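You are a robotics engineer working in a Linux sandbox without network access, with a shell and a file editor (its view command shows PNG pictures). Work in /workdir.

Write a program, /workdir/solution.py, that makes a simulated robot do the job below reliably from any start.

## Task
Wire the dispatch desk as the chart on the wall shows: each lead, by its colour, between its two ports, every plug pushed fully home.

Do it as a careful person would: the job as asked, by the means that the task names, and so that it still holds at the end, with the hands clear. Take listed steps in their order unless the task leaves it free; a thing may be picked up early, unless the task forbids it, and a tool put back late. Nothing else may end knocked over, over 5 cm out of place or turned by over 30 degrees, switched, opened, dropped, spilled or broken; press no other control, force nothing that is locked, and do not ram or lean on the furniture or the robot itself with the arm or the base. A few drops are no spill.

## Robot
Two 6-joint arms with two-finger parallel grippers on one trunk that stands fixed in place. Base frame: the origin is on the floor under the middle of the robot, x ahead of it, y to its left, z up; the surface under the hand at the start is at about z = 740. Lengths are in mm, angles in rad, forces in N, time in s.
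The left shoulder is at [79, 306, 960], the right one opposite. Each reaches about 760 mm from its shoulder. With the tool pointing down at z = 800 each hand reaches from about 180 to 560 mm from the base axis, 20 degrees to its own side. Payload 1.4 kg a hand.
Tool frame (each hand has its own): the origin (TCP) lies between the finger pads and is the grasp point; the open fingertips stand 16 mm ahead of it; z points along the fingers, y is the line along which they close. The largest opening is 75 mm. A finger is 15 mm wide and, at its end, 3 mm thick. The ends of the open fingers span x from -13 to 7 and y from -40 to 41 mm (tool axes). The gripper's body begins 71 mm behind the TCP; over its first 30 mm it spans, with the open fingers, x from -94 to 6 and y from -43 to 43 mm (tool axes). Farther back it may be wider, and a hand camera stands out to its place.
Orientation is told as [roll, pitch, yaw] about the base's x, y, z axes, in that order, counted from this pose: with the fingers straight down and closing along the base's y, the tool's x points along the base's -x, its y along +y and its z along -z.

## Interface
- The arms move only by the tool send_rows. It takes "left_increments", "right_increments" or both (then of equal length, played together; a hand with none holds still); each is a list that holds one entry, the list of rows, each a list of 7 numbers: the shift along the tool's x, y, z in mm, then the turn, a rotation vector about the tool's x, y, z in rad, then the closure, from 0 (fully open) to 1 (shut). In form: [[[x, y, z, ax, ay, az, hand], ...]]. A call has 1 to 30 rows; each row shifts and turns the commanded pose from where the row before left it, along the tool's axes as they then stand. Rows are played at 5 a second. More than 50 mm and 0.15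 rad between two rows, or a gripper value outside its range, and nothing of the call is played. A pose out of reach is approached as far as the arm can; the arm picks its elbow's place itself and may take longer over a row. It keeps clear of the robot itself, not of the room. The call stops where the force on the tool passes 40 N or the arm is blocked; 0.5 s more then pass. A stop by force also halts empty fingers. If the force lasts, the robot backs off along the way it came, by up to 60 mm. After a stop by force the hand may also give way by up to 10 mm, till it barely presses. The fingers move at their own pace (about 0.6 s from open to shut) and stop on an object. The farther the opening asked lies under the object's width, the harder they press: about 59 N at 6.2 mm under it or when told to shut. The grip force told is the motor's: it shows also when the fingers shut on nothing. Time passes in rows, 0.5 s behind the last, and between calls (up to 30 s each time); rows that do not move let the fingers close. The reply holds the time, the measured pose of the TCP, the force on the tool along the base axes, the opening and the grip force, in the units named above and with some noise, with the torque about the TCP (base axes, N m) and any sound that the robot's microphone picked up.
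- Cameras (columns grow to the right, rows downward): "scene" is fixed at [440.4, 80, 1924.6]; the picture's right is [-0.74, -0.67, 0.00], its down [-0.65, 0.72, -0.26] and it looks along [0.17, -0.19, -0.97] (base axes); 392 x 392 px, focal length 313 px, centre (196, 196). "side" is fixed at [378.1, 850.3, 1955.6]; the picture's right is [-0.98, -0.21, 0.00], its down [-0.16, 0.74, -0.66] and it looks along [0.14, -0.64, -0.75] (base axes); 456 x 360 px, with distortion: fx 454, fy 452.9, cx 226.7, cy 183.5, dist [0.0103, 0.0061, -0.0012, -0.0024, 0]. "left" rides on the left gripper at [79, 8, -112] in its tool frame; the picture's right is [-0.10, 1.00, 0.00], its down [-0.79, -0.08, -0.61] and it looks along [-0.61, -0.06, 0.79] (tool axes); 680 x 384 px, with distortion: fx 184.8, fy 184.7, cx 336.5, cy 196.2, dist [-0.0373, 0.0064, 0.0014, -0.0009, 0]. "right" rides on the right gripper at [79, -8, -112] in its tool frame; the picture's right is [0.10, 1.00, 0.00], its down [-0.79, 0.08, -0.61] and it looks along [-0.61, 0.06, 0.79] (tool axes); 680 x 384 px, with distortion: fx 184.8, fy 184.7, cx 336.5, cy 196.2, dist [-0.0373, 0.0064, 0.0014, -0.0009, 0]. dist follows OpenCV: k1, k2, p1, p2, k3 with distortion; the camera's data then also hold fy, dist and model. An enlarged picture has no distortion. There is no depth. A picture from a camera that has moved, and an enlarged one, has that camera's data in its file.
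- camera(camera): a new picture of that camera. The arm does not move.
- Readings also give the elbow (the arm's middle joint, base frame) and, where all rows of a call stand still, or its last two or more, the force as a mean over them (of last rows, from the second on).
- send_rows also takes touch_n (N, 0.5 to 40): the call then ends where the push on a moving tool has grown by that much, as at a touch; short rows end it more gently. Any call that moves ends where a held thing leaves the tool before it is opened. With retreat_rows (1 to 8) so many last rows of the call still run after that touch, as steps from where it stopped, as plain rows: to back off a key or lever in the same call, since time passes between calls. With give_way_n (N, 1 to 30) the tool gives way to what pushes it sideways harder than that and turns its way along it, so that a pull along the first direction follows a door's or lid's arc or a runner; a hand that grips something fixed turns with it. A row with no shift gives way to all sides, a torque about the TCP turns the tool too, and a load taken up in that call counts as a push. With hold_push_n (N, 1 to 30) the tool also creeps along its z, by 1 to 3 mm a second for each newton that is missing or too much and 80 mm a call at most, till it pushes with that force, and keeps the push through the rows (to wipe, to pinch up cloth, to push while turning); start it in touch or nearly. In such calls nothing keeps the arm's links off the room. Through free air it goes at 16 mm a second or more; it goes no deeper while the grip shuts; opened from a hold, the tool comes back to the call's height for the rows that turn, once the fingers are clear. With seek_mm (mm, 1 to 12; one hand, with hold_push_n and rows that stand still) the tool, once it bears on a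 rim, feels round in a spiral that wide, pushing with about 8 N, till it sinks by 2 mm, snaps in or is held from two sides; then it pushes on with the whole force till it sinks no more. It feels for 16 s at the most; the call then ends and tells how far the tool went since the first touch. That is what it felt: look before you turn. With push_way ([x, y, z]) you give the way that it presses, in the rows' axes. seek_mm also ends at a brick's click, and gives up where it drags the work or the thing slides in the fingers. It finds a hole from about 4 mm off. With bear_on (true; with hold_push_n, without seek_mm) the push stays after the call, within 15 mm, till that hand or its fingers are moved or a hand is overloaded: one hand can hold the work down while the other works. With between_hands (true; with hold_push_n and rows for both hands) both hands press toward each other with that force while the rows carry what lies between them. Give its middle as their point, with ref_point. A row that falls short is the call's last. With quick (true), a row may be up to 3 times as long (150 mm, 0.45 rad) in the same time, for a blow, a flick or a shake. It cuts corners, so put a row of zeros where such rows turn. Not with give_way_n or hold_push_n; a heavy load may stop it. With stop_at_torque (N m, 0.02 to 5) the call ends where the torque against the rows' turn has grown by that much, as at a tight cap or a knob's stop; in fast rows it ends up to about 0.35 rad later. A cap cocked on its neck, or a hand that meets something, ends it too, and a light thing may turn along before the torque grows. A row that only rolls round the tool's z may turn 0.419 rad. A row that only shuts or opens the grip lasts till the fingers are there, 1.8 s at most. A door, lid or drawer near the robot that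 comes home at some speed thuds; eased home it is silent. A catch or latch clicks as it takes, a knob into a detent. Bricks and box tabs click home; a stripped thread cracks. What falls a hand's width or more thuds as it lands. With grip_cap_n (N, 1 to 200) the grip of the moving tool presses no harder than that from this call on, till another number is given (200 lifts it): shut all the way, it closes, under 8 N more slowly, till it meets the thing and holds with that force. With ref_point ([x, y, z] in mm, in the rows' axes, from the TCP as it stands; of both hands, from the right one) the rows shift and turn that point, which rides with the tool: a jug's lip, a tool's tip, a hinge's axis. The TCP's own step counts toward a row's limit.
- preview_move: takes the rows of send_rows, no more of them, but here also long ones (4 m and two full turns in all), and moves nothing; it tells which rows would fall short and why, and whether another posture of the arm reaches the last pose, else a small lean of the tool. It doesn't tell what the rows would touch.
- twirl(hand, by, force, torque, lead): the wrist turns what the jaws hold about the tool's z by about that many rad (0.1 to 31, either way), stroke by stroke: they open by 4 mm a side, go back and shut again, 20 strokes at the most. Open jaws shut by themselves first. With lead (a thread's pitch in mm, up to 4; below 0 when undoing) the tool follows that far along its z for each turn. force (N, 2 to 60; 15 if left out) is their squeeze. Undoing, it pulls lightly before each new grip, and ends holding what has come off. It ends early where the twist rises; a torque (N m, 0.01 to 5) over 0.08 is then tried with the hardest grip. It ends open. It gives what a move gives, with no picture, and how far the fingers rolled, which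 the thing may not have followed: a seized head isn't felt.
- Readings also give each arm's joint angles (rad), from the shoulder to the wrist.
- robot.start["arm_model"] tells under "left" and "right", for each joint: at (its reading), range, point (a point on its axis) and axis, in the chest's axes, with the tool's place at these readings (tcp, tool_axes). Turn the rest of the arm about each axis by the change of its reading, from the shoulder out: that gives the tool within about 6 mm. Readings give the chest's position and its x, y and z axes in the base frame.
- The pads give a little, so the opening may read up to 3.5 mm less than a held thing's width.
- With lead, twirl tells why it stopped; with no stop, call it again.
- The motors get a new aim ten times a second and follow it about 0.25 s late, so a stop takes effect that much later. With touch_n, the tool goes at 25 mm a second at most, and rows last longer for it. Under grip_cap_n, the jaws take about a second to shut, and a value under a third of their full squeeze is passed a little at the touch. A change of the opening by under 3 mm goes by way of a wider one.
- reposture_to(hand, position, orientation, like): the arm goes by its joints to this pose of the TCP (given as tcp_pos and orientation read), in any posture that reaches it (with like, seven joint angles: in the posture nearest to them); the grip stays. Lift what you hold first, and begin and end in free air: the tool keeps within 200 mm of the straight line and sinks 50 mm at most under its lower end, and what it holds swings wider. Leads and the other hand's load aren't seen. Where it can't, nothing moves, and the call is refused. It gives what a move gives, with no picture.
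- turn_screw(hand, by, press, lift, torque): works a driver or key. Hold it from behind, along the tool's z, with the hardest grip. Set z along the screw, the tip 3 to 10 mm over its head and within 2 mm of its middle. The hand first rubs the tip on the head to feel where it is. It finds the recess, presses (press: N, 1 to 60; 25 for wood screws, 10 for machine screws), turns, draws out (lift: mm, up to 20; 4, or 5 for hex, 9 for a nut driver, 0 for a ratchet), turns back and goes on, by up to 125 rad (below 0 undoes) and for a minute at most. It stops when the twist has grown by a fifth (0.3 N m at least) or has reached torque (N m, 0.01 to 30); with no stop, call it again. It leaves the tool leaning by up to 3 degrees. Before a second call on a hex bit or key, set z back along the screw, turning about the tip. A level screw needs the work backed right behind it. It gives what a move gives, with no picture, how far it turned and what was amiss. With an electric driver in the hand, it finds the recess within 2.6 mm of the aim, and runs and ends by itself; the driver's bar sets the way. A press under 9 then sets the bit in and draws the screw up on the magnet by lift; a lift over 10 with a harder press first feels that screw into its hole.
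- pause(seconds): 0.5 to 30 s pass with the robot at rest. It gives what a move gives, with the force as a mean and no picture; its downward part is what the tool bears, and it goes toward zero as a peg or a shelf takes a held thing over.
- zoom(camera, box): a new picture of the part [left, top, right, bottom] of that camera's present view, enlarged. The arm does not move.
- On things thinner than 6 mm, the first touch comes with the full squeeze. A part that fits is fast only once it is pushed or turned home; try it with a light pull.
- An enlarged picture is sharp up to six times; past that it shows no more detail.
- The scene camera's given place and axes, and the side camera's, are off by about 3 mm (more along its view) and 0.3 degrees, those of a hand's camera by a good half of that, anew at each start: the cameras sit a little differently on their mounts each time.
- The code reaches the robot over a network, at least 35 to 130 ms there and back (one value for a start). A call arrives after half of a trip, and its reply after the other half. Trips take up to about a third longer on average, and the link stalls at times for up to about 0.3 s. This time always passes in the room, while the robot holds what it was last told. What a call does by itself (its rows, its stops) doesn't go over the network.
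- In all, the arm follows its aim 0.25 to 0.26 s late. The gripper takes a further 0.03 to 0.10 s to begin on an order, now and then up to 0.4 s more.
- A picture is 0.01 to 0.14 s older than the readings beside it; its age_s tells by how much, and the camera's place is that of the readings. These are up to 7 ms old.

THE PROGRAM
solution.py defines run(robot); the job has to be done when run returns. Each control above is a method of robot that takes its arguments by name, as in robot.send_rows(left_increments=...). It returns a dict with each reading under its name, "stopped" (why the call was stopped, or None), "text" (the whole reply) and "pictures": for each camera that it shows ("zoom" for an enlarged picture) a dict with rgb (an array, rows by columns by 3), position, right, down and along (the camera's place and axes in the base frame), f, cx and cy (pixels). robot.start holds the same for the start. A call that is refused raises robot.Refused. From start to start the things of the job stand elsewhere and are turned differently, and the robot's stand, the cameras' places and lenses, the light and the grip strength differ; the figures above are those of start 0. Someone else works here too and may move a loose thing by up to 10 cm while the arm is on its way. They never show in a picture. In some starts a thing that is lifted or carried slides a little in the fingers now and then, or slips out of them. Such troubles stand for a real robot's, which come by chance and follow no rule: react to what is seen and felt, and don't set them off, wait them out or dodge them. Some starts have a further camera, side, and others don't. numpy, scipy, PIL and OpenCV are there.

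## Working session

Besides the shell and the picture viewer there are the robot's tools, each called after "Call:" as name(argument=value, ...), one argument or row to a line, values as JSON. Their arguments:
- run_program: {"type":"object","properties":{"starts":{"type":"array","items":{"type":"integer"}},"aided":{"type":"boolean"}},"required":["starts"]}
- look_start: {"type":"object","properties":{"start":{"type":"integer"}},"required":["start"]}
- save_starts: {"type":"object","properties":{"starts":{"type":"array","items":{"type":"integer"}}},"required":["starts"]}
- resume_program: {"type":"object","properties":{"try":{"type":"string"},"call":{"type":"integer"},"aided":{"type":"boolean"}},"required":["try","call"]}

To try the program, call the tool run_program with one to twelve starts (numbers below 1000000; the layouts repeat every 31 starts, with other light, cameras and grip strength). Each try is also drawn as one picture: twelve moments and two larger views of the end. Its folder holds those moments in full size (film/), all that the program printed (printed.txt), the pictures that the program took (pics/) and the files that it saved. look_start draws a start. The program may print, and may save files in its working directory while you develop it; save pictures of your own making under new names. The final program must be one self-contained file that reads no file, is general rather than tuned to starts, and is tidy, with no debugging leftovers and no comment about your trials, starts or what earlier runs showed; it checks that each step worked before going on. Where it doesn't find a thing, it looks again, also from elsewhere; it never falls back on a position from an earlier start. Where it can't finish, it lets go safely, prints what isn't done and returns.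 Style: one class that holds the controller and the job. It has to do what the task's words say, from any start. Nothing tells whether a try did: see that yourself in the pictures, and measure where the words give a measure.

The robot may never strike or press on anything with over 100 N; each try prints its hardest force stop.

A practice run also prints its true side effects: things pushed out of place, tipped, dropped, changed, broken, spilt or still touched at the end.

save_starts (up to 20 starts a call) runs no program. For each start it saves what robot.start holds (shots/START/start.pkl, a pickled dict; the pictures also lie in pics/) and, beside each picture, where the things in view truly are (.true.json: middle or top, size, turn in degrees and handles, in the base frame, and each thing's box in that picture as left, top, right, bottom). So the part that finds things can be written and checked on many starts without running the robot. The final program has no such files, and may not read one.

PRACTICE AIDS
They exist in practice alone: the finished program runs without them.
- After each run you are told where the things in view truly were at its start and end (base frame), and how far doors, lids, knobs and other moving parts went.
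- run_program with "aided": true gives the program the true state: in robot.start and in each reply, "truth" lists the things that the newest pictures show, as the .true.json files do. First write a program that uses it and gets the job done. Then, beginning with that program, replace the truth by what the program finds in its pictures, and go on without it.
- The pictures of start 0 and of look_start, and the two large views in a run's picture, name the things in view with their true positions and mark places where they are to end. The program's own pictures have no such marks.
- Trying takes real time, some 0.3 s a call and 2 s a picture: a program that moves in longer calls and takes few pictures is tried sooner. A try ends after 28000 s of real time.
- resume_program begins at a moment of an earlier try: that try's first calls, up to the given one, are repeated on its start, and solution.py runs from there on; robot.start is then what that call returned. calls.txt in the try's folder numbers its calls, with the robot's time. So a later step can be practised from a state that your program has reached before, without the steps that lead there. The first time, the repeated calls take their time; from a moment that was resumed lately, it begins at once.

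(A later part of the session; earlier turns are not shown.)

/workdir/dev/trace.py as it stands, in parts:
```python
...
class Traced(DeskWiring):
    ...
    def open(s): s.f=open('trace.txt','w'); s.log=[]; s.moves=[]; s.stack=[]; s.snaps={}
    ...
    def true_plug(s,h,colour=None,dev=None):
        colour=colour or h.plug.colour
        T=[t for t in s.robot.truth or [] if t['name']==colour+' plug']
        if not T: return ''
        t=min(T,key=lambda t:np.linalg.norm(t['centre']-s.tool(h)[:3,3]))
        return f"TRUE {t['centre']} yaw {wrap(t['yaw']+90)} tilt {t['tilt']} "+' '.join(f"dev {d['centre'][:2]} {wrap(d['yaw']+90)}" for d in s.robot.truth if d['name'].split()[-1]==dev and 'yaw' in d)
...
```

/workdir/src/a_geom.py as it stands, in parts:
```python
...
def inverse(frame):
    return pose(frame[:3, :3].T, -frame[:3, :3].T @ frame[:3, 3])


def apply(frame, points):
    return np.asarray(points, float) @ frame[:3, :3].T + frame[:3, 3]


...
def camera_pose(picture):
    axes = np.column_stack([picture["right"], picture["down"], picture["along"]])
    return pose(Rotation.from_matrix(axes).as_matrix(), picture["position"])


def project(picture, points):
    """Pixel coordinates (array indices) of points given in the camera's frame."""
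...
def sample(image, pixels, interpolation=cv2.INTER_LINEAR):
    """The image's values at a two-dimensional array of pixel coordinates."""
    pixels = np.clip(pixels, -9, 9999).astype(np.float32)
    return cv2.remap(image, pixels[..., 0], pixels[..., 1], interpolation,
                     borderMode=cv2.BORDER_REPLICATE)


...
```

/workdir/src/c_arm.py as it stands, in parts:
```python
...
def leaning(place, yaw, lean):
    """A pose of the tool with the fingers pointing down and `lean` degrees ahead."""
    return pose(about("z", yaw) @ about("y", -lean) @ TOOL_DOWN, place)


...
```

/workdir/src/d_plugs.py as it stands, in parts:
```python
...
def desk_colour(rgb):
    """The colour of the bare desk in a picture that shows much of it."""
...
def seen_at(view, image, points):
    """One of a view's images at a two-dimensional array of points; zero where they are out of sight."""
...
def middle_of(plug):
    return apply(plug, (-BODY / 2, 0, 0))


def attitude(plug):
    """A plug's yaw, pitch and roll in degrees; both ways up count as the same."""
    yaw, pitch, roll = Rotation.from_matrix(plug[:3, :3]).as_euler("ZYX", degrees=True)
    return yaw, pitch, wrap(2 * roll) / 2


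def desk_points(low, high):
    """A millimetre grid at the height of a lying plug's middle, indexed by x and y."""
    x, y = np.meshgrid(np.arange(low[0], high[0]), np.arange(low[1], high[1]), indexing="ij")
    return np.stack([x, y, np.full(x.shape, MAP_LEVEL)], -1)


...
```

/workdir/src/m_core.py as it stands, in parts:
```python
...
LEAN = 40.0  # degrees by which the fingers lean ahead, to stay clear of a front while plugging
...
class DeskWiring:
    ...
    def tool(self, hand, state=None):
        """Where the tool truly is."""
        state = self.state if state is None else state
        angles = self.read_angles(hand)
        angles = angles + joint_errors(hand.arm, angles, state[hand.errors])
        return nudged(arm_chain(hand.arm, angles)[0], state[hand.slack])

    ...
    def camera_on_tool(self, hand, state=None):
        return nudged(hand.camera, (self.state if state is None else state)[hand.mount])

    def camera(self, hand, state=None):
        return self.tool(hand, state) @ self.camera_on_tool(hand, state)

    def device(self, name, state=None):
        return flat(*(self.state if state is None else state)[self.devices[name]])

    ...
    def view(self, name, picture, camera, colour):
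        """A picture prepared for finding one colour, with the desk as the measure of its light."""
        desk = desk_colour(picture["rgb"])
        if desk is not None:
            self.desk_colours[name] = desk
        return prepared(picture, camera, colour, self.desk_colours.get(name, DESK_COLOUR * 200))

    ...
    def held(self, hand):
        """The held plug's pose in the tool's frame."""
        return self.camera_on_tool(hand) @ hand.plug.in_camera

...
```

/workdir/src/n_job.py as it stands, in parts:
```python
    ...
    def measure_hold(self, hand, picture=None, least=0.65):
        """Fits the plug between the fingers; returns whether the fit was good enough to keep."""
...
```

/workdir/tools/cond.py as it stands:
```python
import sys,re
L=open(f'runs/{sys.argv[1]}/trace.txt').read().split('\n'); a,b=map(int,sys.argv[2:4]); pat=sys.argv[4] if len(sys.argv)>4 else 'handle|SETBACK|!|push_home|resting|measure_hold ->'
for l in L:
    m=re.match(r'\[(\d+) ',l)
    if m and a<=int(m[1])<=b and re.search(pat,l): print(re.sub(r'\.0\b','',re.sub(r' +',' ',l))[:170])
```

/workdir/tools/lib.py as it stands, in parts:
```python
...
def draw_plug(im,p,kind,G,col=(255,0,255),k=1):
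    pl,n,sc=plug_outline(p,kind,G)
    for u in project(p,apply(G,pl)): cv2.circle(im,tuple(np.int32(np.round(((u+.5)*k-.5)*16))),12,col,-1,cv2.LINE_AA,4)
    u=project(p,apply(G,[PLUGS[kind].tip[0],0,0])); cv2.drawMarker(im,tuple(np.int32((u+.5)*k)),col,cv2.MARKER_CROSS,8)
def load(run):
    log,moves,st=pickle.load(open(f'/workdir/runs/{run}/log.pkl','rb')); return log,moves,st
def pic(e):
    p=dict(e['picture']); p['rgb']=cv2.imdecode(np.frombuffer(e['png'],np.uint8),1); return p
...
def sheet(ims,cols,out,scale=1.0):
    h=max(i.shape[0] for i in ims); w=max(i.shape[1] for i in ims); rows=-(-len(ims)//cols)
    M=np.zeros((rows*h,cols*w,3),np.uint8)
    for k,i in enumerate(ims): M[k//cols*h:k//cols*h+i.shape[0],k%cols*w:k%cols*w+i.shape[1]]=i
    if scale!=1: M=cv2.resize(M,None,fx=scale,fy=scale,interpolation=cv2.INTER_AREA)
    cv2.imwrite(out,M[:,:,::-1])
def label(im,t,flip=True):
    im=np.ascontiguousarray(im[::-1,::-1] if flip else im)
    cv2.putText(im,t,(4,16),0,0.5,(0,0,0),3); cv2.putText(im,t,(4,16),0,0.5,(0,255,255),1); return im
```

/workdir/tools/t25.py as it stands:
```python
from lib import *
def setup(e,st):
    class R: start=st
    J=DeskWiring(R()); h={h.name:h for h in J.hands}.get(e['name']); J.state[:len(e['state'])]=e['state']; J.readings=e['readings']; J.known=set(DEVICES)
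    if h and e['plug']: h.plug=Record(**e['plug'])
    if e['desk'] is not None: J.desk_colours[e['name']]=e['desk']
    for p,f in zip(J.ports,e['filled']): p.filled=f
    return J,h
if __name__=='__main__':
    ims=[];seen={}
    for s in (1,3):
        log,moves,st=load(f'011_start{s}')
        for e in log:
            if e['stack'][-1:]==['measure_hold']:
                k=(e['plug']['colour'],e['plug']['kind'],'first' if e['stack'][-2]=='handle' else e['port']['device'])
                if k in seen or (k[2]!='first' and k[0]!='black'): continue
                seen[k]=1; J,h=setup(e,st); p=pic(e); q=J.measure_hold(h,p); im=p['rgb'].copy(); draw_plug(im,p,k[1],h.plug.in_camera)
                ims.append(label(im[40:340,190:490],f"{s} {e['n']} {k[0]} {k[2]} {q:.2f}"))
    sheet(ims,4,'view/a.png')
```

View /workdir/runs/013_start3/film.png

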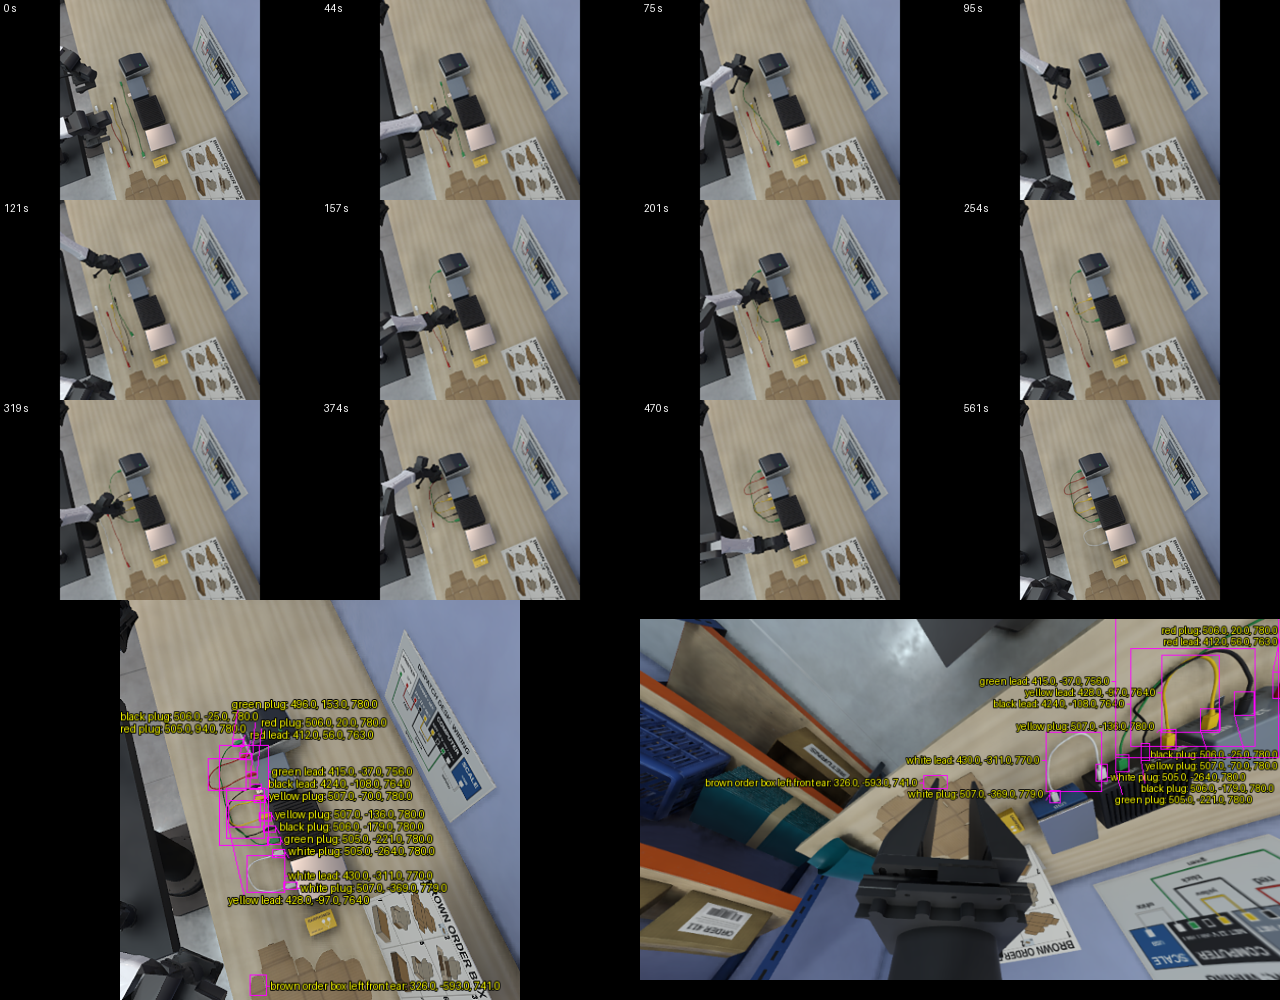

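```bash
cd /workdir && for s in 1 2 3; do echo == $s; python tools/cond.py 013_start$s 0 9999 'handle|SETBACK|!(?! ..heard: snap)|push_home -> F|resting|back_out|inspect|tug|grip -> 0' | cut -c1-130; done; python tools/cond.py 013_start0 80 106 .
```

```text
== 1
[17 47] handle green printer ('left', 0, 0, 14, 0) 132 [460. 233.] 91
[24 63] grip -> 0 13 z -2.7 [0.8, 0.7, 3.2] 
[25 65] resting_place -> [423. 305. 745.] [80. 0. 0.] cpu 2.5
[36 82] handle green printer ('left', 40, 0, 19, 0) 0 [418. 303.] 80
[44 98] grip -> 0 12.8 z -1.3 [-1.2, -0.8, 3.1] 
[68 128] handle green computer ('left', 40, 0, 19, 0) 0 [433. -57.] -74
[76 143] grip -> 0 15.8 z 1.7 [0.5, 0.6, 0.6] 
[98 170] push_home -> False 
[101 172] back_out -> True 
[118 192] push_home -> False 
[121 195] back_out -> True 
[144 225] handle yellow power ('right', 20, 0, 19, 0) 121 [366. 143.] 91
[146 233] SETBACK the yellow plug lies out of the wrist's reach
[152 243] handle black computer ('left', 40, 0, 19, 0) 0 [ 399. -152.] -90
[160 260] grip -> 0 10.5 z 1.9 [-1.1, 1.4, 0.7] 
[190 300] handle black power ('left', 20, 0, 19, 0) 197 [399. 234.] 86
[197 314] grip -> 0 10.5 z -0.5 [0.3, -0.9, 2.9] 
[198 315] resting_place -> [433. 200. 746.] [60. 0. 0.] cpu 3
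[207 331] handle black power ('left', 40, 0, 19, 0) 142 [418. 210.] 62
[216 346] grip -> 0 4.6 z 4.8 [-0.7, 0.1, 0.7] 
[216 346] SETBACK the fingers did not close on the black plug
[222 354] handle black power ('left', 40, 0, 19, 0) 210 [415. 212.] 64
[231 370] grip -> 0 0 z 9.5 [-1.2, 0, 1.2] 
[231 370] SETBACK the fingers did not close on the black plug
[237 378] handle black power ('left', 40, 0, 19, 0) 182 [408. 217.] 67
[245 393] grip -> 0 10.5 z -0.4 [0.4, -0.5, 2.3] 
[247 395] resting_place -> [433. 183. 746.] [60. 0. 0.] cpu 2.4
[257 411] handle black power ('left', 40, 0, 19, 0) 7 [434. 208.] 54
[266 427] grip -> 0 10.3 z -0.2 [-1, 1.4, 1.3] 
[289 455] handle yellow computer ('left', 40, 0, 19, 0) 0 [ 368. -150.] -90
[299 473] grip -> 0 13.2 z 2.3 [0.6, 0.1, 0.4] 
[319 499] push_home -> False 
[322 502] back_out -> True 
[346 529] push_home -> False 
[349 532] back_out -> True 
[369 555] push_home -> False 
[373 559] back_out -> True 
[396 584] push_home -> False 
[399 588] back_out -> True 
[422 614] push_home -> False 
[425 617] back_out -> True 
[430 624] resting_place -> [ 388. -122. 746.] [-80. 0. 0.] cpu 2
[436 638] SETBACK the yellow plug did not go into the computer
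[442 647] handle yellow computer ('left', 40, 0, 19, 0) 0 [ 382. -115.] -81
[451 664] grip -> 0 13.2 z 2.2 [-1.1, 0.1, 0.2] 
== 2
[19 54] handle green printer ('right', 40, 0, 14, 0) 128 [393. 118.] 92
[26 70] grip -> 0 12.8 z -2.8 [0.2, -0.1, 1.3] 
[28 72] resting_place -> [351. 151. 745.] [40. 0. 0.] cpu 1.3
[39 92] handle green printer ('left', 40, 0, 19, 0) 0 [355. 166.] 50
[46 106] grip -> 0 12.8 z -1.9 [0.2, -0.3, 2.1] 
[66 128] push_home -> False 
[68 130] back_out -> True 
[91 157] handle green computer ('left', 40, 0, 19, 0) 19 [ 371. -195.] -72
[100 175] grip -> 0 15.7 z -1.6 [0.3, 0.7, 0.9] 
[128 210] handle yellow power ('right', 40, 0, 19, 0) 37 [317. 84.] 87
[135 224] grip -> 0 13.3 z 5.2 [-0.3, -0.2, 0.7] 
[137 226] resting_place -> [327. 60. 746.] [80. 0. 0.] cpu 1.8
[146 242] handle yellow power ('right', 40, 0, 19, 0) 0 [330. 72.] 78
[155 258] grip -> 0 13.3 z 1.7 [-0.6, -0.4, 0.4] 
[180 289] handle yellow computer ('left', 40, 0, 19, 0) 31 [ 312. -188.] -90
[188 305] grip -> 0 13.3 z 4.1 [0.9, 0.1, 1.8] 
[217 342] handle black power ('right', 40, 0, 19, 0) 0 [357. 91.] 87
[226 358] grip -> 0 10.4 z -0.4 [-0.4, -0.9, 2.8] 
[228 360] resting_place -> [384. 79. 746.] [60. 0. 0.] cpu 1.9
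[238 378] handle black power ('right', 40, 0, 19, 0) 0 [388. 85.] 59
[247 395] grip -> 0 10.7 z 0.2 [-0.3, -0.7, 0.4] 
[276 428] push_home -> False 
[282 434] back_out -> True 
[294 448] resting_place -> [362. 79. 746.] [60. 0. 0.] cpu 1.7
[300 460] SETBACK the black plug did not go into the power
[306 469] handle black power ('left', 40, 0, 19, 0) 0 [363. 83.] 49
[314 484] grip -> 0 10.7 z -0.9 [-0.4, 0.2, 2.7] 
[339 515] handle black computer ('left', 40, 0, 19, 0) 0 [ 324. -194.] -79
[347 531] grip -> 0 10.4 z 1.2 [-0.1, 1.8, 1.2] 
[373 565] handle red printer ('right', 40, 0, 19, 0) 27 [274. 46.] 84
[379 578] grip -> 0 0 z 13.5 [-0.7, -0.9, 3.3] 
[379 578] SETBACK the fingers did not close on the red plug
[385 587] handle red power ('right', 40, 0, 19, 0) 0 [ 303. -302.] -84
[393 601] grip -> 0 10.7 z 0.9 [-0.6, 0.8, 6.8] 
[417 634] handle red printer ('right', 20, 0, 7, 0) 125 [255. 79.] 120
[425 650] grip -> 0 10.4 z 2 [-0.2, 1.5, 2.2] 
[426 652] resting_place -> [340. 131. 746.] [100. 0. 0.] cpu 1.7
[436 670] handle red printer ('right', 40, 0, 19, 0) 0 [336. 137.] 59
[444 686] grip -> 0 10.4 z 4 [-0.8, -1.1, 2] 
[456 700] resting_place -> [373. 131. 746.] [60. 0. 0.] cpu 2
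== 3
[19 53] handle green printer ('right', 20, 0, 14, -16) 172 [469. 83.] 90
[25 69] grip -> 0 13.3 z 4.7 [0.1, -0.6, 1.6] 
[26 70] resting_place -> [387. 121. 745.] [40. 0. 0.] cpu 1.1
[36 88] handle green printer ('left', 40, 0, 19, 0) 88 [390. 123.] 56
[44 102] grip -> 0 12.9 z 0 [0.4, -0.4, 3.1] 
[68 131] handle green computer ('right', 40, 0, 19, 0) 0 [ 434. -278.] -75
[75 143] grip -> 0 15.6 z 1.3 [-0.5, -0.1, 1.2] 
[100 171] handle yellow power ('right', 40, 0, 19, 0) 1 [365. -55.] 93
[108 185] grip -> 0 12.9 z 2.6 [-1.3, -0.9, 3.1] 
[131 213] handle yellow computer ('right', 40, 0, 19, 0) 103 [ 355. -279.] -83
[138 226] grip -> 0 12.9 z 5 [-0.2, 1, 3.9] 
[161 254] handle black power ('right', 40, 0, 19, 0) 30 [399. -16.] 90
[168 268] grip -> 0 10.6 z 4.4 [-4.4, -3.9, 7.2] 
[195 301] handle black computer ('right', 40, 0, 19, 0) 0 [ 400. -333.] -88
[202 314] grip -> 0 10.6 z 1.8 [0.1, 0.8, 3.8] 
[229 344] handle red printer ('right', 40, 0, 19, 0) 0 [324. -96.] 98
[237 361] grip -> 0 10.3 z 2.6 [-0.2, -0.8, 0.7] 
[260 391] handle red power ('left', 40, 0, 19, 0) 0 [ 340. -175.] -98
[268 407] grip -> 0 10.6 z 0.2 [0, -0.3, 0.8] 
[292 438] handle white scale ('right', 40, 0, 19, 0) 0 [ 282. -326.] -85
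[299 453] grip -> 0 12.5 z 1.8 [-1.5, -0.5, 3.8] 
[323 482] handle white computer ('right', 40, 0, 19, 16) 84 [ 285. -183.] 124
[331 500] grip -> 0 16.7 z 6.1 [-1.7, -0.4, 4.8] 
[336 507] grip -> 0 16.3 z 7.5 [0.7, 0, 2.7] 
[356 530] push_home -> False 
[358 532] back_out -> True 
[80 186] survey -> [11.1 9.3] 258 531 
[80 186] search_from_above -> yellow (net 460 -235 -65 m0.85),(net 460 -235 -63 m0.86) 
[80 186] next_grasp -> 1 
[80 186] handle yellow computer ('right', 40, 0, 7, 0) 160 [ 460. -235.] -63
[82 192] look_at_lying -> net 0.99 [ 465.7 -232.7 748.5] [-61. 2. -0.] TRUE [455, -243, 746] yaw -62 tilt 89 
[87 199] grip -> 0 13.2 z 2.9 [-0.3, 0.4, 1.1] 
[89 200] measure_hold -> 0.84 [ 15.4 -0.2 -17.2 0. 10. -0.1] 
[91 203] look_at_port -> True [-53. 28.8 26.5] [ 530.9 -142.3 0.1] TRUE [443, -56, 809] yaw 0 tilt 102 dev [595, -150] 0 
[95 208] look_at_port -> True [-9.7 1.2 2.6] [ 530.7 -142.5 -0.1] TRUE [486, -84, 785] yaw 0 tilt 102 dev [595, -150] 0 
[95 208] measure_hold -> 0.97 [ 14.7 -0.4 -12.1 0.5 -1.7 -0.6] 
[100 215] aim -> [0. 0. 0.] [-3.4 -0.1 0.7] [-1.4, -0.9, -1] TRUE [493, -85, 781] yaw 0 tilt 90 
[100 215] resting_place -> [ 414. -173. 746.] [-60. 0. 0.] cpu 2.6
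[105 226] grip -> 25.2 25.1 z 3.3 [-1.1, 0.5, 0.9] 
[106 228] SETBACK the yellow plug did not go into the computer
```

```bash
cd /workdir && cat > tools/maps.py <<'EOF'
# top views of all surveys of a run: maps.py RUN [first last]
from fake import *
run=sys.argv[1]; log,moves,st=load(run); a,b=(map(int,sys.argv[2:4]) if len(sys.argv)>2 else (0,99999))
sc=[e for e in log if e['name']=='scene']; ims=[]
for k in range(0,len(sc)-2,3):
    e=sc[k]
    if not a<=e['n']<=b: continue
    J,_=setup(e,st); c=J.device('computer')[:2,3]; pts=desk_points(c-(300,330),c+(40,470)); top=np.zeros(pts.shape,np.float32)
    for j in (0,2,1):
        p=pic(sc[k+j]); v=J.view('scene',p,camera_pose(p),'black'); t=seen_at(v,v.balanced,pts); top[t.any(2)]=t[t.any(2)]
    ims.append(label(cv2.resize(np.uint8(np.clip(top*200,0,255)),None,fx=.5,fy=.5,interpolation=cv2.INTER_AREA),str(e['n']+2)))
sheet(ims,4,'view/a.png')
EOF
python tools/maps.py 013_start0
```

```text
(no output)
```

View /workdir/view/a.png

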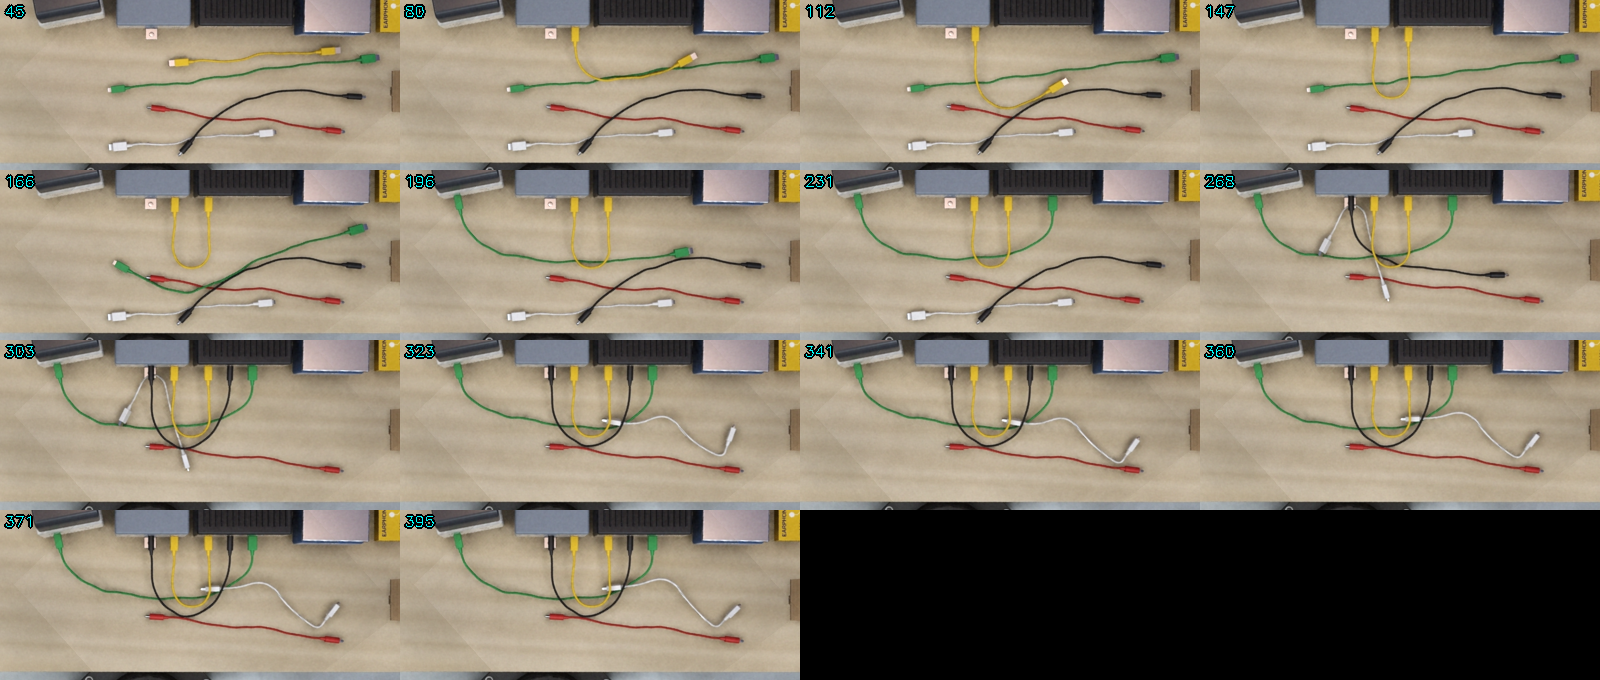

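```bash
cd /workdir
python tools/cond.py 013_start1 78 140 'measure_hold|aim|feed|press|push_home' | cut -c1-165; echo; python tools/cond.py 013_start1 299 347 'measure_hold|aim|feed|press -> F [0-9]|push_home'; python tools/cond.py 013_start1 451 480 'measure_hold|aim|feed|press|push_home'
```

```text
[78 145] measure_hold -> 0.99 [ 21. 0.6 -11.3 -0.9 -0.7 -0.2] 
[84 154] measure_hold -> 0.9 [ 18.5 0.4 -19. -0.8 17.1 -0.4] 
[91 163] aim -> [0. 0. 0.] [-2.9 0.1 1.6] [0.9, 0.3, -0.7] TRUE [495, -20, 784] yaw 0 tilt 108 
[93 165] feed -> [ 1.2 -0.2 0.3] [-2.6, 2.1, 0.8] TRUE [497, -22, 783] yaw 0 tilt 108 dev [595, 0] 0 
[94 166] press -> F 5 [2.6 0.8 2. ] [ 0.1 -0.2 0.2] [-4.7, -0.4, -1.6] TRUE [497, -22, 783] yaw 0 tilt 108 dev [595, 0] 0 
[95 167] press -> F 8 [2.6 1.8 0.2] [ 0.1 -0.1 0.1] [-8, -0.9, 1.4] TRUE [497, -22, 783] yaw 0 tilt 108 dev [595, 0] 0 
[96 168] press -> F 11 [ 2.8 2.3 -0.6] [-0.1 -0.1 0.1] [-10.5, 0.2, 3.7] TRUE [498, -22, 782] yaw 0 tilt 108 dev [595, 0] 0 
[97 169] press -> F 13 [ 2.3 5.7 -11.6] [-0.6 1.3 -0.2] [-7.1, -1.4, 2] TRUE [498, -18, 772] yaw 0 tilt 107 dev [595, 0] 0 
[98 170] press -> F 0 [ 0.9 3.5 -11.2] [-0.7 0.7 -0.6] [2.2, -3.7, -0.3] TRUE [497, -18, 771] yaw -1 tilt 107 dev [595, 0] 0 
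[98 170] push_home -> False 
[99 170] press -> F -2 [ -2.7 0.6 -10.9] [-0.2 0.4 -0.7] [0.9, -0.6, -0.4] TRUE [496, -18, 771] yaw 0 tilt 107 dev [595, 0] 0 
[100 171] press -> F -3.5 [ -8.9 -4.8 -10.7] [-0.1 0.5 -1.3] [0.3, -1.1, -0.9] TRUE [489, -23, 771] yaw -1 tilt 107 dev [595, 0] 0 
[103 175] measure_hold -> 0.95 [ 19.1 0.3 -18.7 -0.6 15.8 -0.4] 
[109 182] measure_hold -> 0.84 [ 19.1 0.4 -19. -0.6 15.8 -0.4] 
[111 185] aim -> [0. 0. 0.7] [-4.6 -0. 1.4] [1.3, -2.4, -1.7] TRUE [491, -22, 784] yaw 0 tilt 107 
[113 188] feed -> [1.7 0.5 0.5] [-2.4, 1.3, 0.1] TRUE [497, -22, 783] yaw 0 tilt 106 dev [595, 0] 0 
[114 188] press -> F 5 [3.2 1.3 2.2] [ 0.1 -0.1 0.2] [-5.3, 0.1, -0.9] TRUE [497, -22, 783] yaw 0 tilt 107 dev [595, 0] 0 
[115 189] press -> F 8 [3.3 2.2 0.4] [ 0.2 -0.1 0.1] [-8.9, 0.5, 1.2] TRUE [497, -22, 783] yaw 0 tilt 107 dev [595, 0] 0 
[116 190] press -> F 11 [ 3.3 3.4 -1.3] [-0.1 0.1 0. ] [-5.7, -4.4, 0.4] TRUE [498, -21, 782] yaw 0 tilt 107 dev [595, 0] 0 
[117 191] press -> F 13 [ 3. 6.2 -11.2] [-0.3 1. -0.2] [-8.4, -1.2, 3.4] TRUE [498, -18, 773] yaw 0 tilt 106 dev [595, 0] 0 
[118 192] press -> F 0 [ 0.7 2.6 -10.9] [-0.5 1. -0.7] [-2.1, 2.2, 1.3] TRUE [497, -18, 772] yaw 0 tilt 106 dev [595, 0] 0 
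[118 192] push_home -> False 
[119 193] press -> F -2 [-2.7 -1. -9.7] [-0.2 0.6 -0.8] [-0.3, 1.2, 0.3] TRUE [495, -20, 773] yaw 0 tilt 106 dev [595, 0] 0 
[120 194] press -> F -3.5 [ -9.1 -6. -10.4] [ 0.1 0.7 -1.1] [-0.7, 1.2, -0.3] TRUE [488, -25, 772] yaw 0 tilt 106 dev [595, 0] 0 
[123 197] measure_hold -> 0.83 [ 19.1 0.4 -18.9 -0.4 15.8 -0.4] 
[129 205] measure_hold -> 0.95 [ 19.6 0.6 -11.7 -0.2 -0.3 -0.3] 
[131 208] aim -> [ 0. 0. -1.5] [-6. 0.2 -0. ] [-0.8, 0, 0.1] TRUE [491, -21, 779] yaw 1 tilt 90 
[133 211] feed -> [ 1.1 0.5 -2. ] [-2.6, 1.6, 1.2] TRUE [497, -21, 778] yaw 1 tilt 90 dev [595, 0] 0 
[134 212] press -> F 5 [4.8 1.2 0.8] [ 0.1 -0.5 0.4] [-7.4, 2, 0.7] TRUE [499, -22, 780] yaw 1 tilt 91 dev [595, 0] 0 
[135 213] press -> F 8 [6. 2.6 0.6] [ 0.1 -0.4 0.4] [-9.6, 1.1, 1.5] TRUE [500, -22, 780] yaw 1 tilt 91 dev [595, 0] 0 
[136 214] press -> F 11 [7.2 3.3 0.2] [-0.1 -0.5 0.4] [-9, -2.9, 5.1] TRUE [501, -22, 780] yaw 1 tilt 91 dev [595, 0] 0 
[137 214] press -> F 13 [11.4 3.4 -0.3] [-0.5 -0.9 0.5] [-9.4, -1.4, 6.2] TRUE [505, -22, 779] yaw 1 tilt 91 dev [595, 0] 0 
[138 215] press -> F 0 [8.8 0.2 0.9] [-0.7 -0. -0.3] [0.1, 1.5, -3.7] TRUE [505, -22, 780] yaw 0 tilt 91 dev [595, 0] 0 
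[138 215] push_home -> True 

[301 475] measure_hold -> 0.83 [ 28.8 0.6 -18.2 -1.1 16.4 -0.1] 
[307 486] measure_hold -> 0.7 [ 28.8 0.5 -18.4 -1.1 16.4 -0.1] 
[311 491] aim -> [0. 0. 0.] [-2.2 -0.3 0.4] [-0.6, 0.7, 0.2] TRUE [489, 65, 784] yaw 0 tilt 108 
[314 494] feed -> [ 4. -0. 0.7] [-3.8, 0.4, 1.4] TRUE [495, 64, 785] yaw 0 tilt 108 dev [595, 0] 0 
[315 495] press -> F 5 [5.3 0.7 2. ] [ 0.1 -0.2 0.3] [-7.4, -0.3, -0.2] TRUE [495, 64, 785] yaw 0 tilt 108 dev [595, 0] 0 
[316 496] press -> F 8 [5. 1.2 1. ] [0.2 0.1 0.2] [-7.1, -0.7, 2.3] TRUE [495, 64, 785] yaw 0 tilt 108 dev [595, 0] 0 
[317 497] press -> F 11 [ 4.7 1.7 -0.2] [ 0.2 0.3 -0. ] [-11.1, -1.2, 4.5] TRUE [495, 64, 784] yaw -1 tilt 108 dev [595, 0] 0 
[318 498] press -> F 13 [ 4.9 1.7 -1. ] [-0. 0.2 -0. ] [-9.7, -2, 4.7] TRUE [495, 64, 784] yaw -1 tilt 108 dev [595, 0] 0 
[319 499] press -> F 0 [ 3.1 0.3 -1.3] [-0.1 0.2 -0.4] [0.3, -1.1, 0.3] TRUE [495, 65, 783] yaw -1 tilt 108 dev [595, 0] 0 
[319 499] push_home -> False 
[324 504] measure_hold -> 0.8 [ 33.1 0.2 -19.8 -0.4 15.7 -0.2] 
[330 512] measure_hold -> 0.74 [ 33. 0.3 -20. -0.3 15.7 -0.2] 
[337 520] aim -> [0. 0. 0.7] [-3.8 1.2 -0.1] [-0.5, 0.5, -0.3] TRUE [483, 66, 784] yaw 0 tilt 108 
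[341 525] feed -> [8.3 0.8 2.4] [-4, 1.6, 1] TRUE [495, 65, 787] yaw 0 tilt 108 dev [595, 0] 0 
[342 526] press -> F 5 [9.9 2.1 4.3] [ 0.2 -0.2 0.4] [-6.2, 1.6, -1.8] TRUE [495, 65, 787] yaw 0 tilt 108 dev [595, 0] 0 
[343 526] press -> F 8 [9.7 2. 2.9] [ 0.3 -0.1 0.2] [-7.4, -0.1, 1.9] TRUE [495, 65, 787] yaw 0 tilt 108 dev [595, 0] 0 
[344 527] press -> F 11 [9.5 2.8 1.7] [0.3 0.2 0.2] [-8.9, -2.2, 3.2] TRUE [495, 65, 787] yaw 0 tilt 107 dev [595, 0] 0 
[345 528] press -> F 13 [9.4 3. 0.7] [-0. 0.2 0.1] [-9.9, -1.6, 5.7] TRUE [495, 65, 786] yaw 0 tilt 107 dev [595, 0] 0 
[346 529] press -> F 0 [ 7.5 -0.5 1.2] [-0. 0.4 -0.5] [0, 0.1, -0.2] TRUE [495, 65, 786] yaw 0 tilt 107 dev [595, 0] 0 
[346 529] push_home -> False 
[453 666] measure_hold -> 0.81 [ 33.6 0.5 -10.6 0.9 -3.9 0.3] 
[459 677] measure_hold -> 0.88 [ 31.2 0.5 -10.3 0.2 -3. -0.8] 
[466 685] aim -> [0. 0. 0.] [-1.9 -0.3 0.9] [-0.3, 1.2, -0.3] TRUE [490, 64, 781] yaw 0 tilt 88 
[469 688] feed -> [ 4.8 -0.1 -0.1] [-2, 0.1, 0.4] TRUE [497, 64, 781] yaw 0 tilt 88 dev [595, 0] 0 
[470 689] press -> F 5 [8.8 1. 1.6] [ 0. -0.8 0.2] [-4.9, 0.8, -1.2] TRUE [500, 64, 780] yaw 0 tilt 89 dev [595, 0] 0 
[471 690] press -> F 8 [11.8 1.9 0.6] [-0.3 -0.8 0.4] [-10, 0.3, 2.4] TRUE [502, 64, 780] yaw 0 tilt 89 dev [595, 0] 0 
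[472 691] press -> F 11 [14.4 2.7 0. ] [-0.2 -0.6 0.5] [-8.8, -0.1, 3.8] TRUE [505, 64, 780] yaw 0 tilt 89 dev [595, 0] 0 
[473 692] press -> F 13 [17.4 2.7 -0.5] [-0.5 -0.8 0.3] [-13.8, 1, 7.1] TRUE [508, 64, 780] yaw 0 tilt 89 dev [595, 0] 0 
[474 693] press -> F 0 [15.3 0.4 0.1] [-0.7 0.1 -0.3] [-1.2, 0.4, -1.3] TRUE [508, 64, 781] yaw 0 tilt 88 dev [595, 0] 0 
[474 693] push_home -> True 
```

```bash
cd /workdir && cat > tools/held.py <<'EOF'
# all held-plug pictures of runs, with the true pitch in the hand
from t25 import *
def cases(runs):
    for run in runs:
        log,moves,st=load(run); first=None
        for e in log:
            if e['plug'] and (e['stack'][-1]=='measure_hold' or e['stack'][-2:]==['aim','look_at_port']):
                if e['stack'][-2:]==['handle','measure_hold'] and (first is None or not np.allclose(first['taken_from'],e['plug']['taken_from'])): first=e['plug']
                J,h=setup(e,st); tp=true_plug(e,e['plug']['colour'],J.tool(h)[:3,3])
                tool_pitch=attitude(J.tool(h)@inverse(leaning((0,0,0),0,LEAN)))[1]
                if first: h.plug.in_camera=first['in_camera']
                yield run,e,J,h,(90-tp['tilt']-tool_pitch if tp else np.nan)
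if __name__=='__main__':
    ims=[]
    for run,e,J,h,tp in cases(sys.argv[1:]):
        p=pic(e); pr=show=leaning((0,0,0),0,LEAN)@J.held(h); J.measure_hold(h,p,0); H=leaning((0,0,0),0,LEAN)@J.held(h); pitch=attitude(H)[1]
        bad=abs(pitch-tp)>4.5
        if bad or '-v' in os.environ.get('V',''): print(run[-1],e['n'],h.plug.colour,h.plug.kind,e['stack'][-1][:4],f"q{h.plug.quality:.2f} prior {attitude(pr)[1]:.0f} fit {pitch:.0f} true {tp:.0f}",(H-pr)[:3,3].round(1),'BAD'*int(bad))
        if bad:
            im=p['rgb'].copy(); draw_plug(im,p,h.plug.kind,h.plug.in_camera); u=np.int32(project(p,middle_of(h.plug.in_camera))); r=int(p['f']/10)
            im=np.pad(im,((r,r),(r,r),(0,0)))[u[1]:u[1]+2*r,u[0]:u[0]+2*r]
            ims.append(label(cv2.resize(im,(260,260),interpolation=cv2.INTER_CUBIC),f"{run[-1]} {e['n']} fit {pitch:.0f} true {tp:.0f}"))
    if ims: sheet(ims,6,'view/a.png')
EOF
python tools/held.py 013_start{0,1,2,3}
```

```text
0 89 yellow net meas q0.84 prior 0 fit 10 true -1 [ 1.4 -0.2 -5.6] BAD
1 84 green usb_a look q0.89 prior 0 fit 17 true -1 [-7.2  0.6 -6.3] BAD
1 103 green usb_a meas q0.85 prior 0 fit 16 true -1 [-6.6  0.6 -6. ] BAD
1 247 black barrel meas q0.67 prior 0 fit 12 true 2 [-19.1   0.2   1.9] BAD
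1 268 black barrel meas q0.42 prior 0 fit 15 true 3 [-16.7   4.6   1.6] BAD
1 301 yellow net meas q0.83 prior 0 fit 16 true -1 [ 2.9  0.6 -8.7] BAD
1 307 yellow net look q0.67 prior -0 fit 16 true -2 [ 5.2  0.5 -9.4] BAD
1 330 yellow net look q0.70 prior -0 fit 16 true -2 [ 6.8  0.4 -9.9] BAD
1 351 yellow net meas q0.71 prior -0 fit 16 true -2 [ 6.6  0.4 -9.9] BAD
1 381 yellow net look q0.67 prior -0 fit 16 true -2 [ 6.3  0.5 -9.8] BAD
1 401 yellow net meas q0.84 prior -0 fit 17 true -3 [ 3.3  0.6 -9. ] BAD
1 427 yellow net meas q0.78 prior -0 fit 17 true -3 [ 3.1  0.6 -8.9] BAD
1 459 yellow net look q0.84 prior 0 fit 16 true -2 [ 3.8  0.8 -8.7] BAD
2 196 yellow net look q0.81 prior -0 fit 16 true 3 [ 0.8 -0.2 -4.3] BAD
2 255 black barrel look q0.90 prior -0 fit -2 true -13 [8.1 2.2 1. ] BAD
2 290 black barrel look q0.86 prior -0 fit 3 true -21 [0.4 1.8 4.4] BAD
2 355 black barrel look q0.80 prior -0 fit -10 true 3 [-7.6  3.1  9.8] BAD
3 276 red barrel look q0.94 prior -0 fit 18 true 2 [-6.  0. -6.] BAD
3 307 white usb_c look q0.56 prior -0 fit 16 true -3 [-4.3 -0.  -7.5] BAD
3 366 white usb_a look q0.52 prior 0 fit 19 true -0 [-7.9  0.1 -9.8] BAD
```

View /workdir/view/a.png

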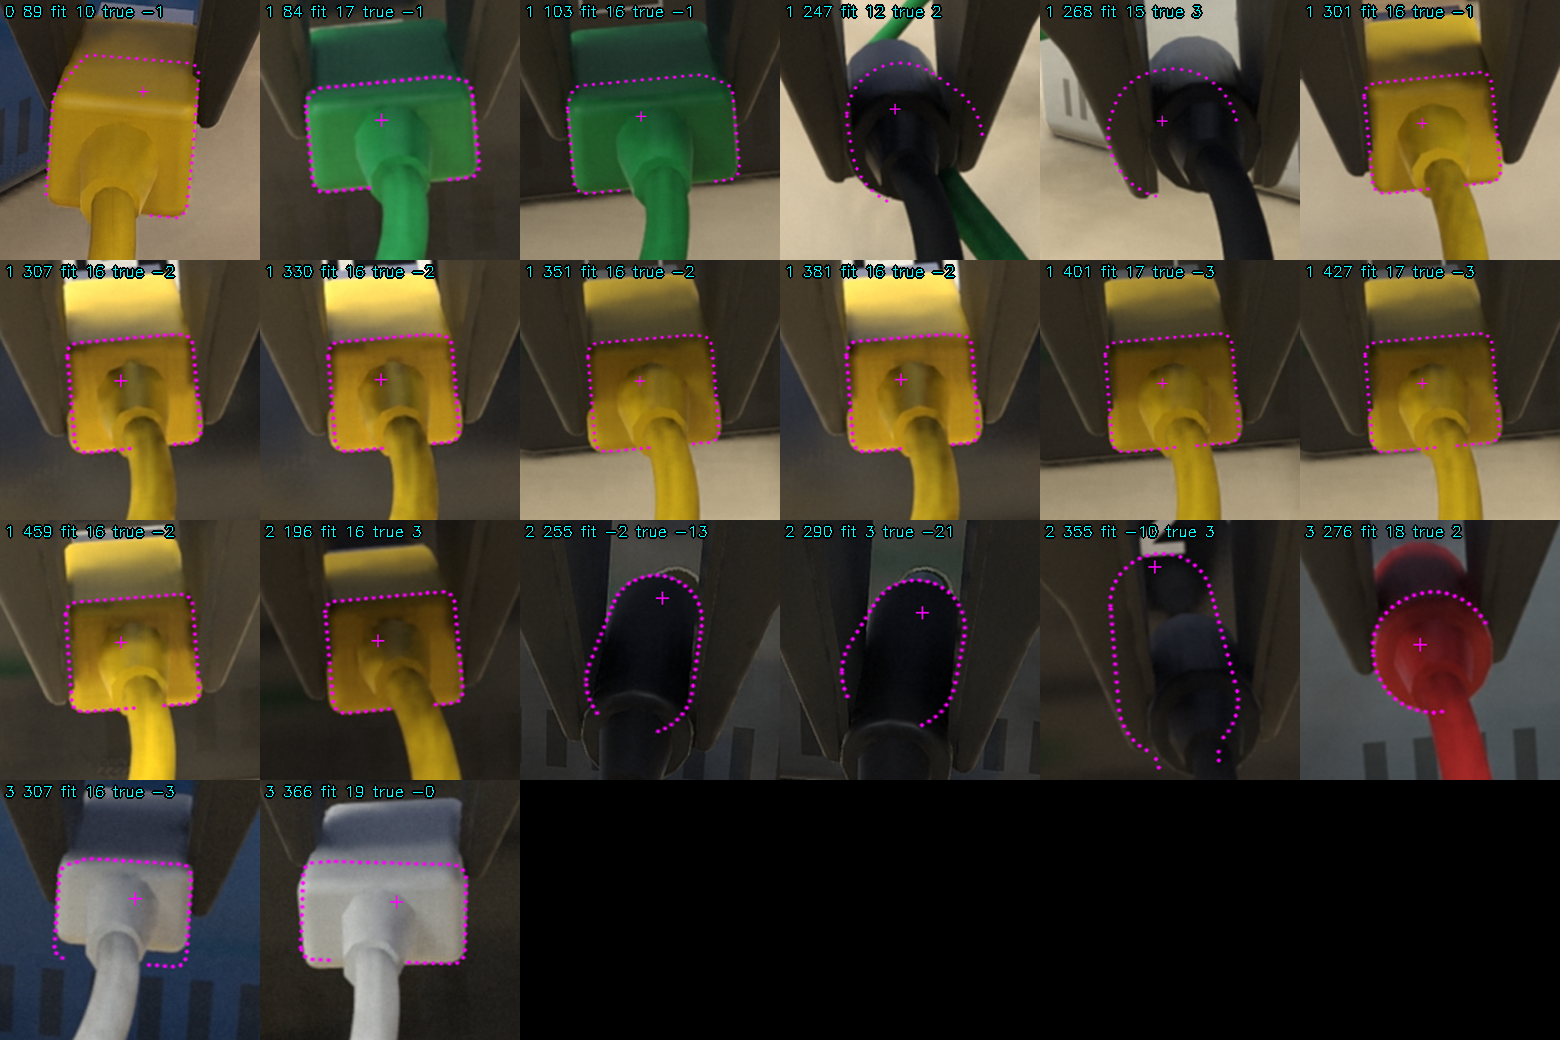

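```bash
cd /workdir && cat > tools/mkheld.py <<'EOF'
# cache of in-hand pictures: mkheld.py RUN...
from held import *
import pickle
for run in sys.argv[1:]:
    out=[]
    for run,e,J,h,tp in cases([run]):
        p=pic(e); d=desk_colour(p['rgb'])
        t=true_plug(e,e['plug']['colour'],J.tool(h)[:3,3])
        out.append(dict(run=run,n=e['n'],hand=h.name,colour=h.plug.colour,kind=h.plug.kind,picture=p,desk=d if d is not None else e['desk'],prior=h.plug.in_camera,camera=J.camera(h),cot=J.camera_on_tool(h),nominal=h.camera,true=tp,where=e['stack'][-2],grasp=round(float(e['plug']['taken_from'][0,3]),3),last=e['plug']['in_camera'],opening=e['readings'][h.name+'_opening']))
    pickle.dump(out,open(f'/workdir/cache/held_{run}.pkl','wb')); print(run,len(out))
EOF
mkdir -p cache; python tools/mkheld.py 013_start{0,1,2,3}; cat > tools/t29.py <<'EOF'
from lib import *
C=[c for f in sorted(glob.glob('cache/held_013*.pkl')) for c in pickle.load(open(f,'rb'))]
ims=[]
for c in C:
    if c['colour'] not in sys.argv[1:]: continue
    p=c['picture']; G=c['prior']
    g=np.stack(np.meshgrid(np.arange(14,-14,-.16),np.arange(22,-12,-.16)),-1); pts=np.dstack([np.full(g.shape[:2],-28.),g])
    im=sample(p['rgb'],project(p,apply(G,pts)),cv2.INTER_CUBIC)
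    if c['colour']=='black': im=np.uint8(255*(im/255)**0.55)
    ims.append(label(im,f"{c['run'][-1]} {c['n']} {c['hand'][0]} {c['where'][:3]} {c['true']:.0f}",False))
sheet(ims,9,'view/a.png')
EOF
python tools/t29.py black white red
```

```text
013_start0 14
013_start1 26
013_start2 25
013_start3 22
```

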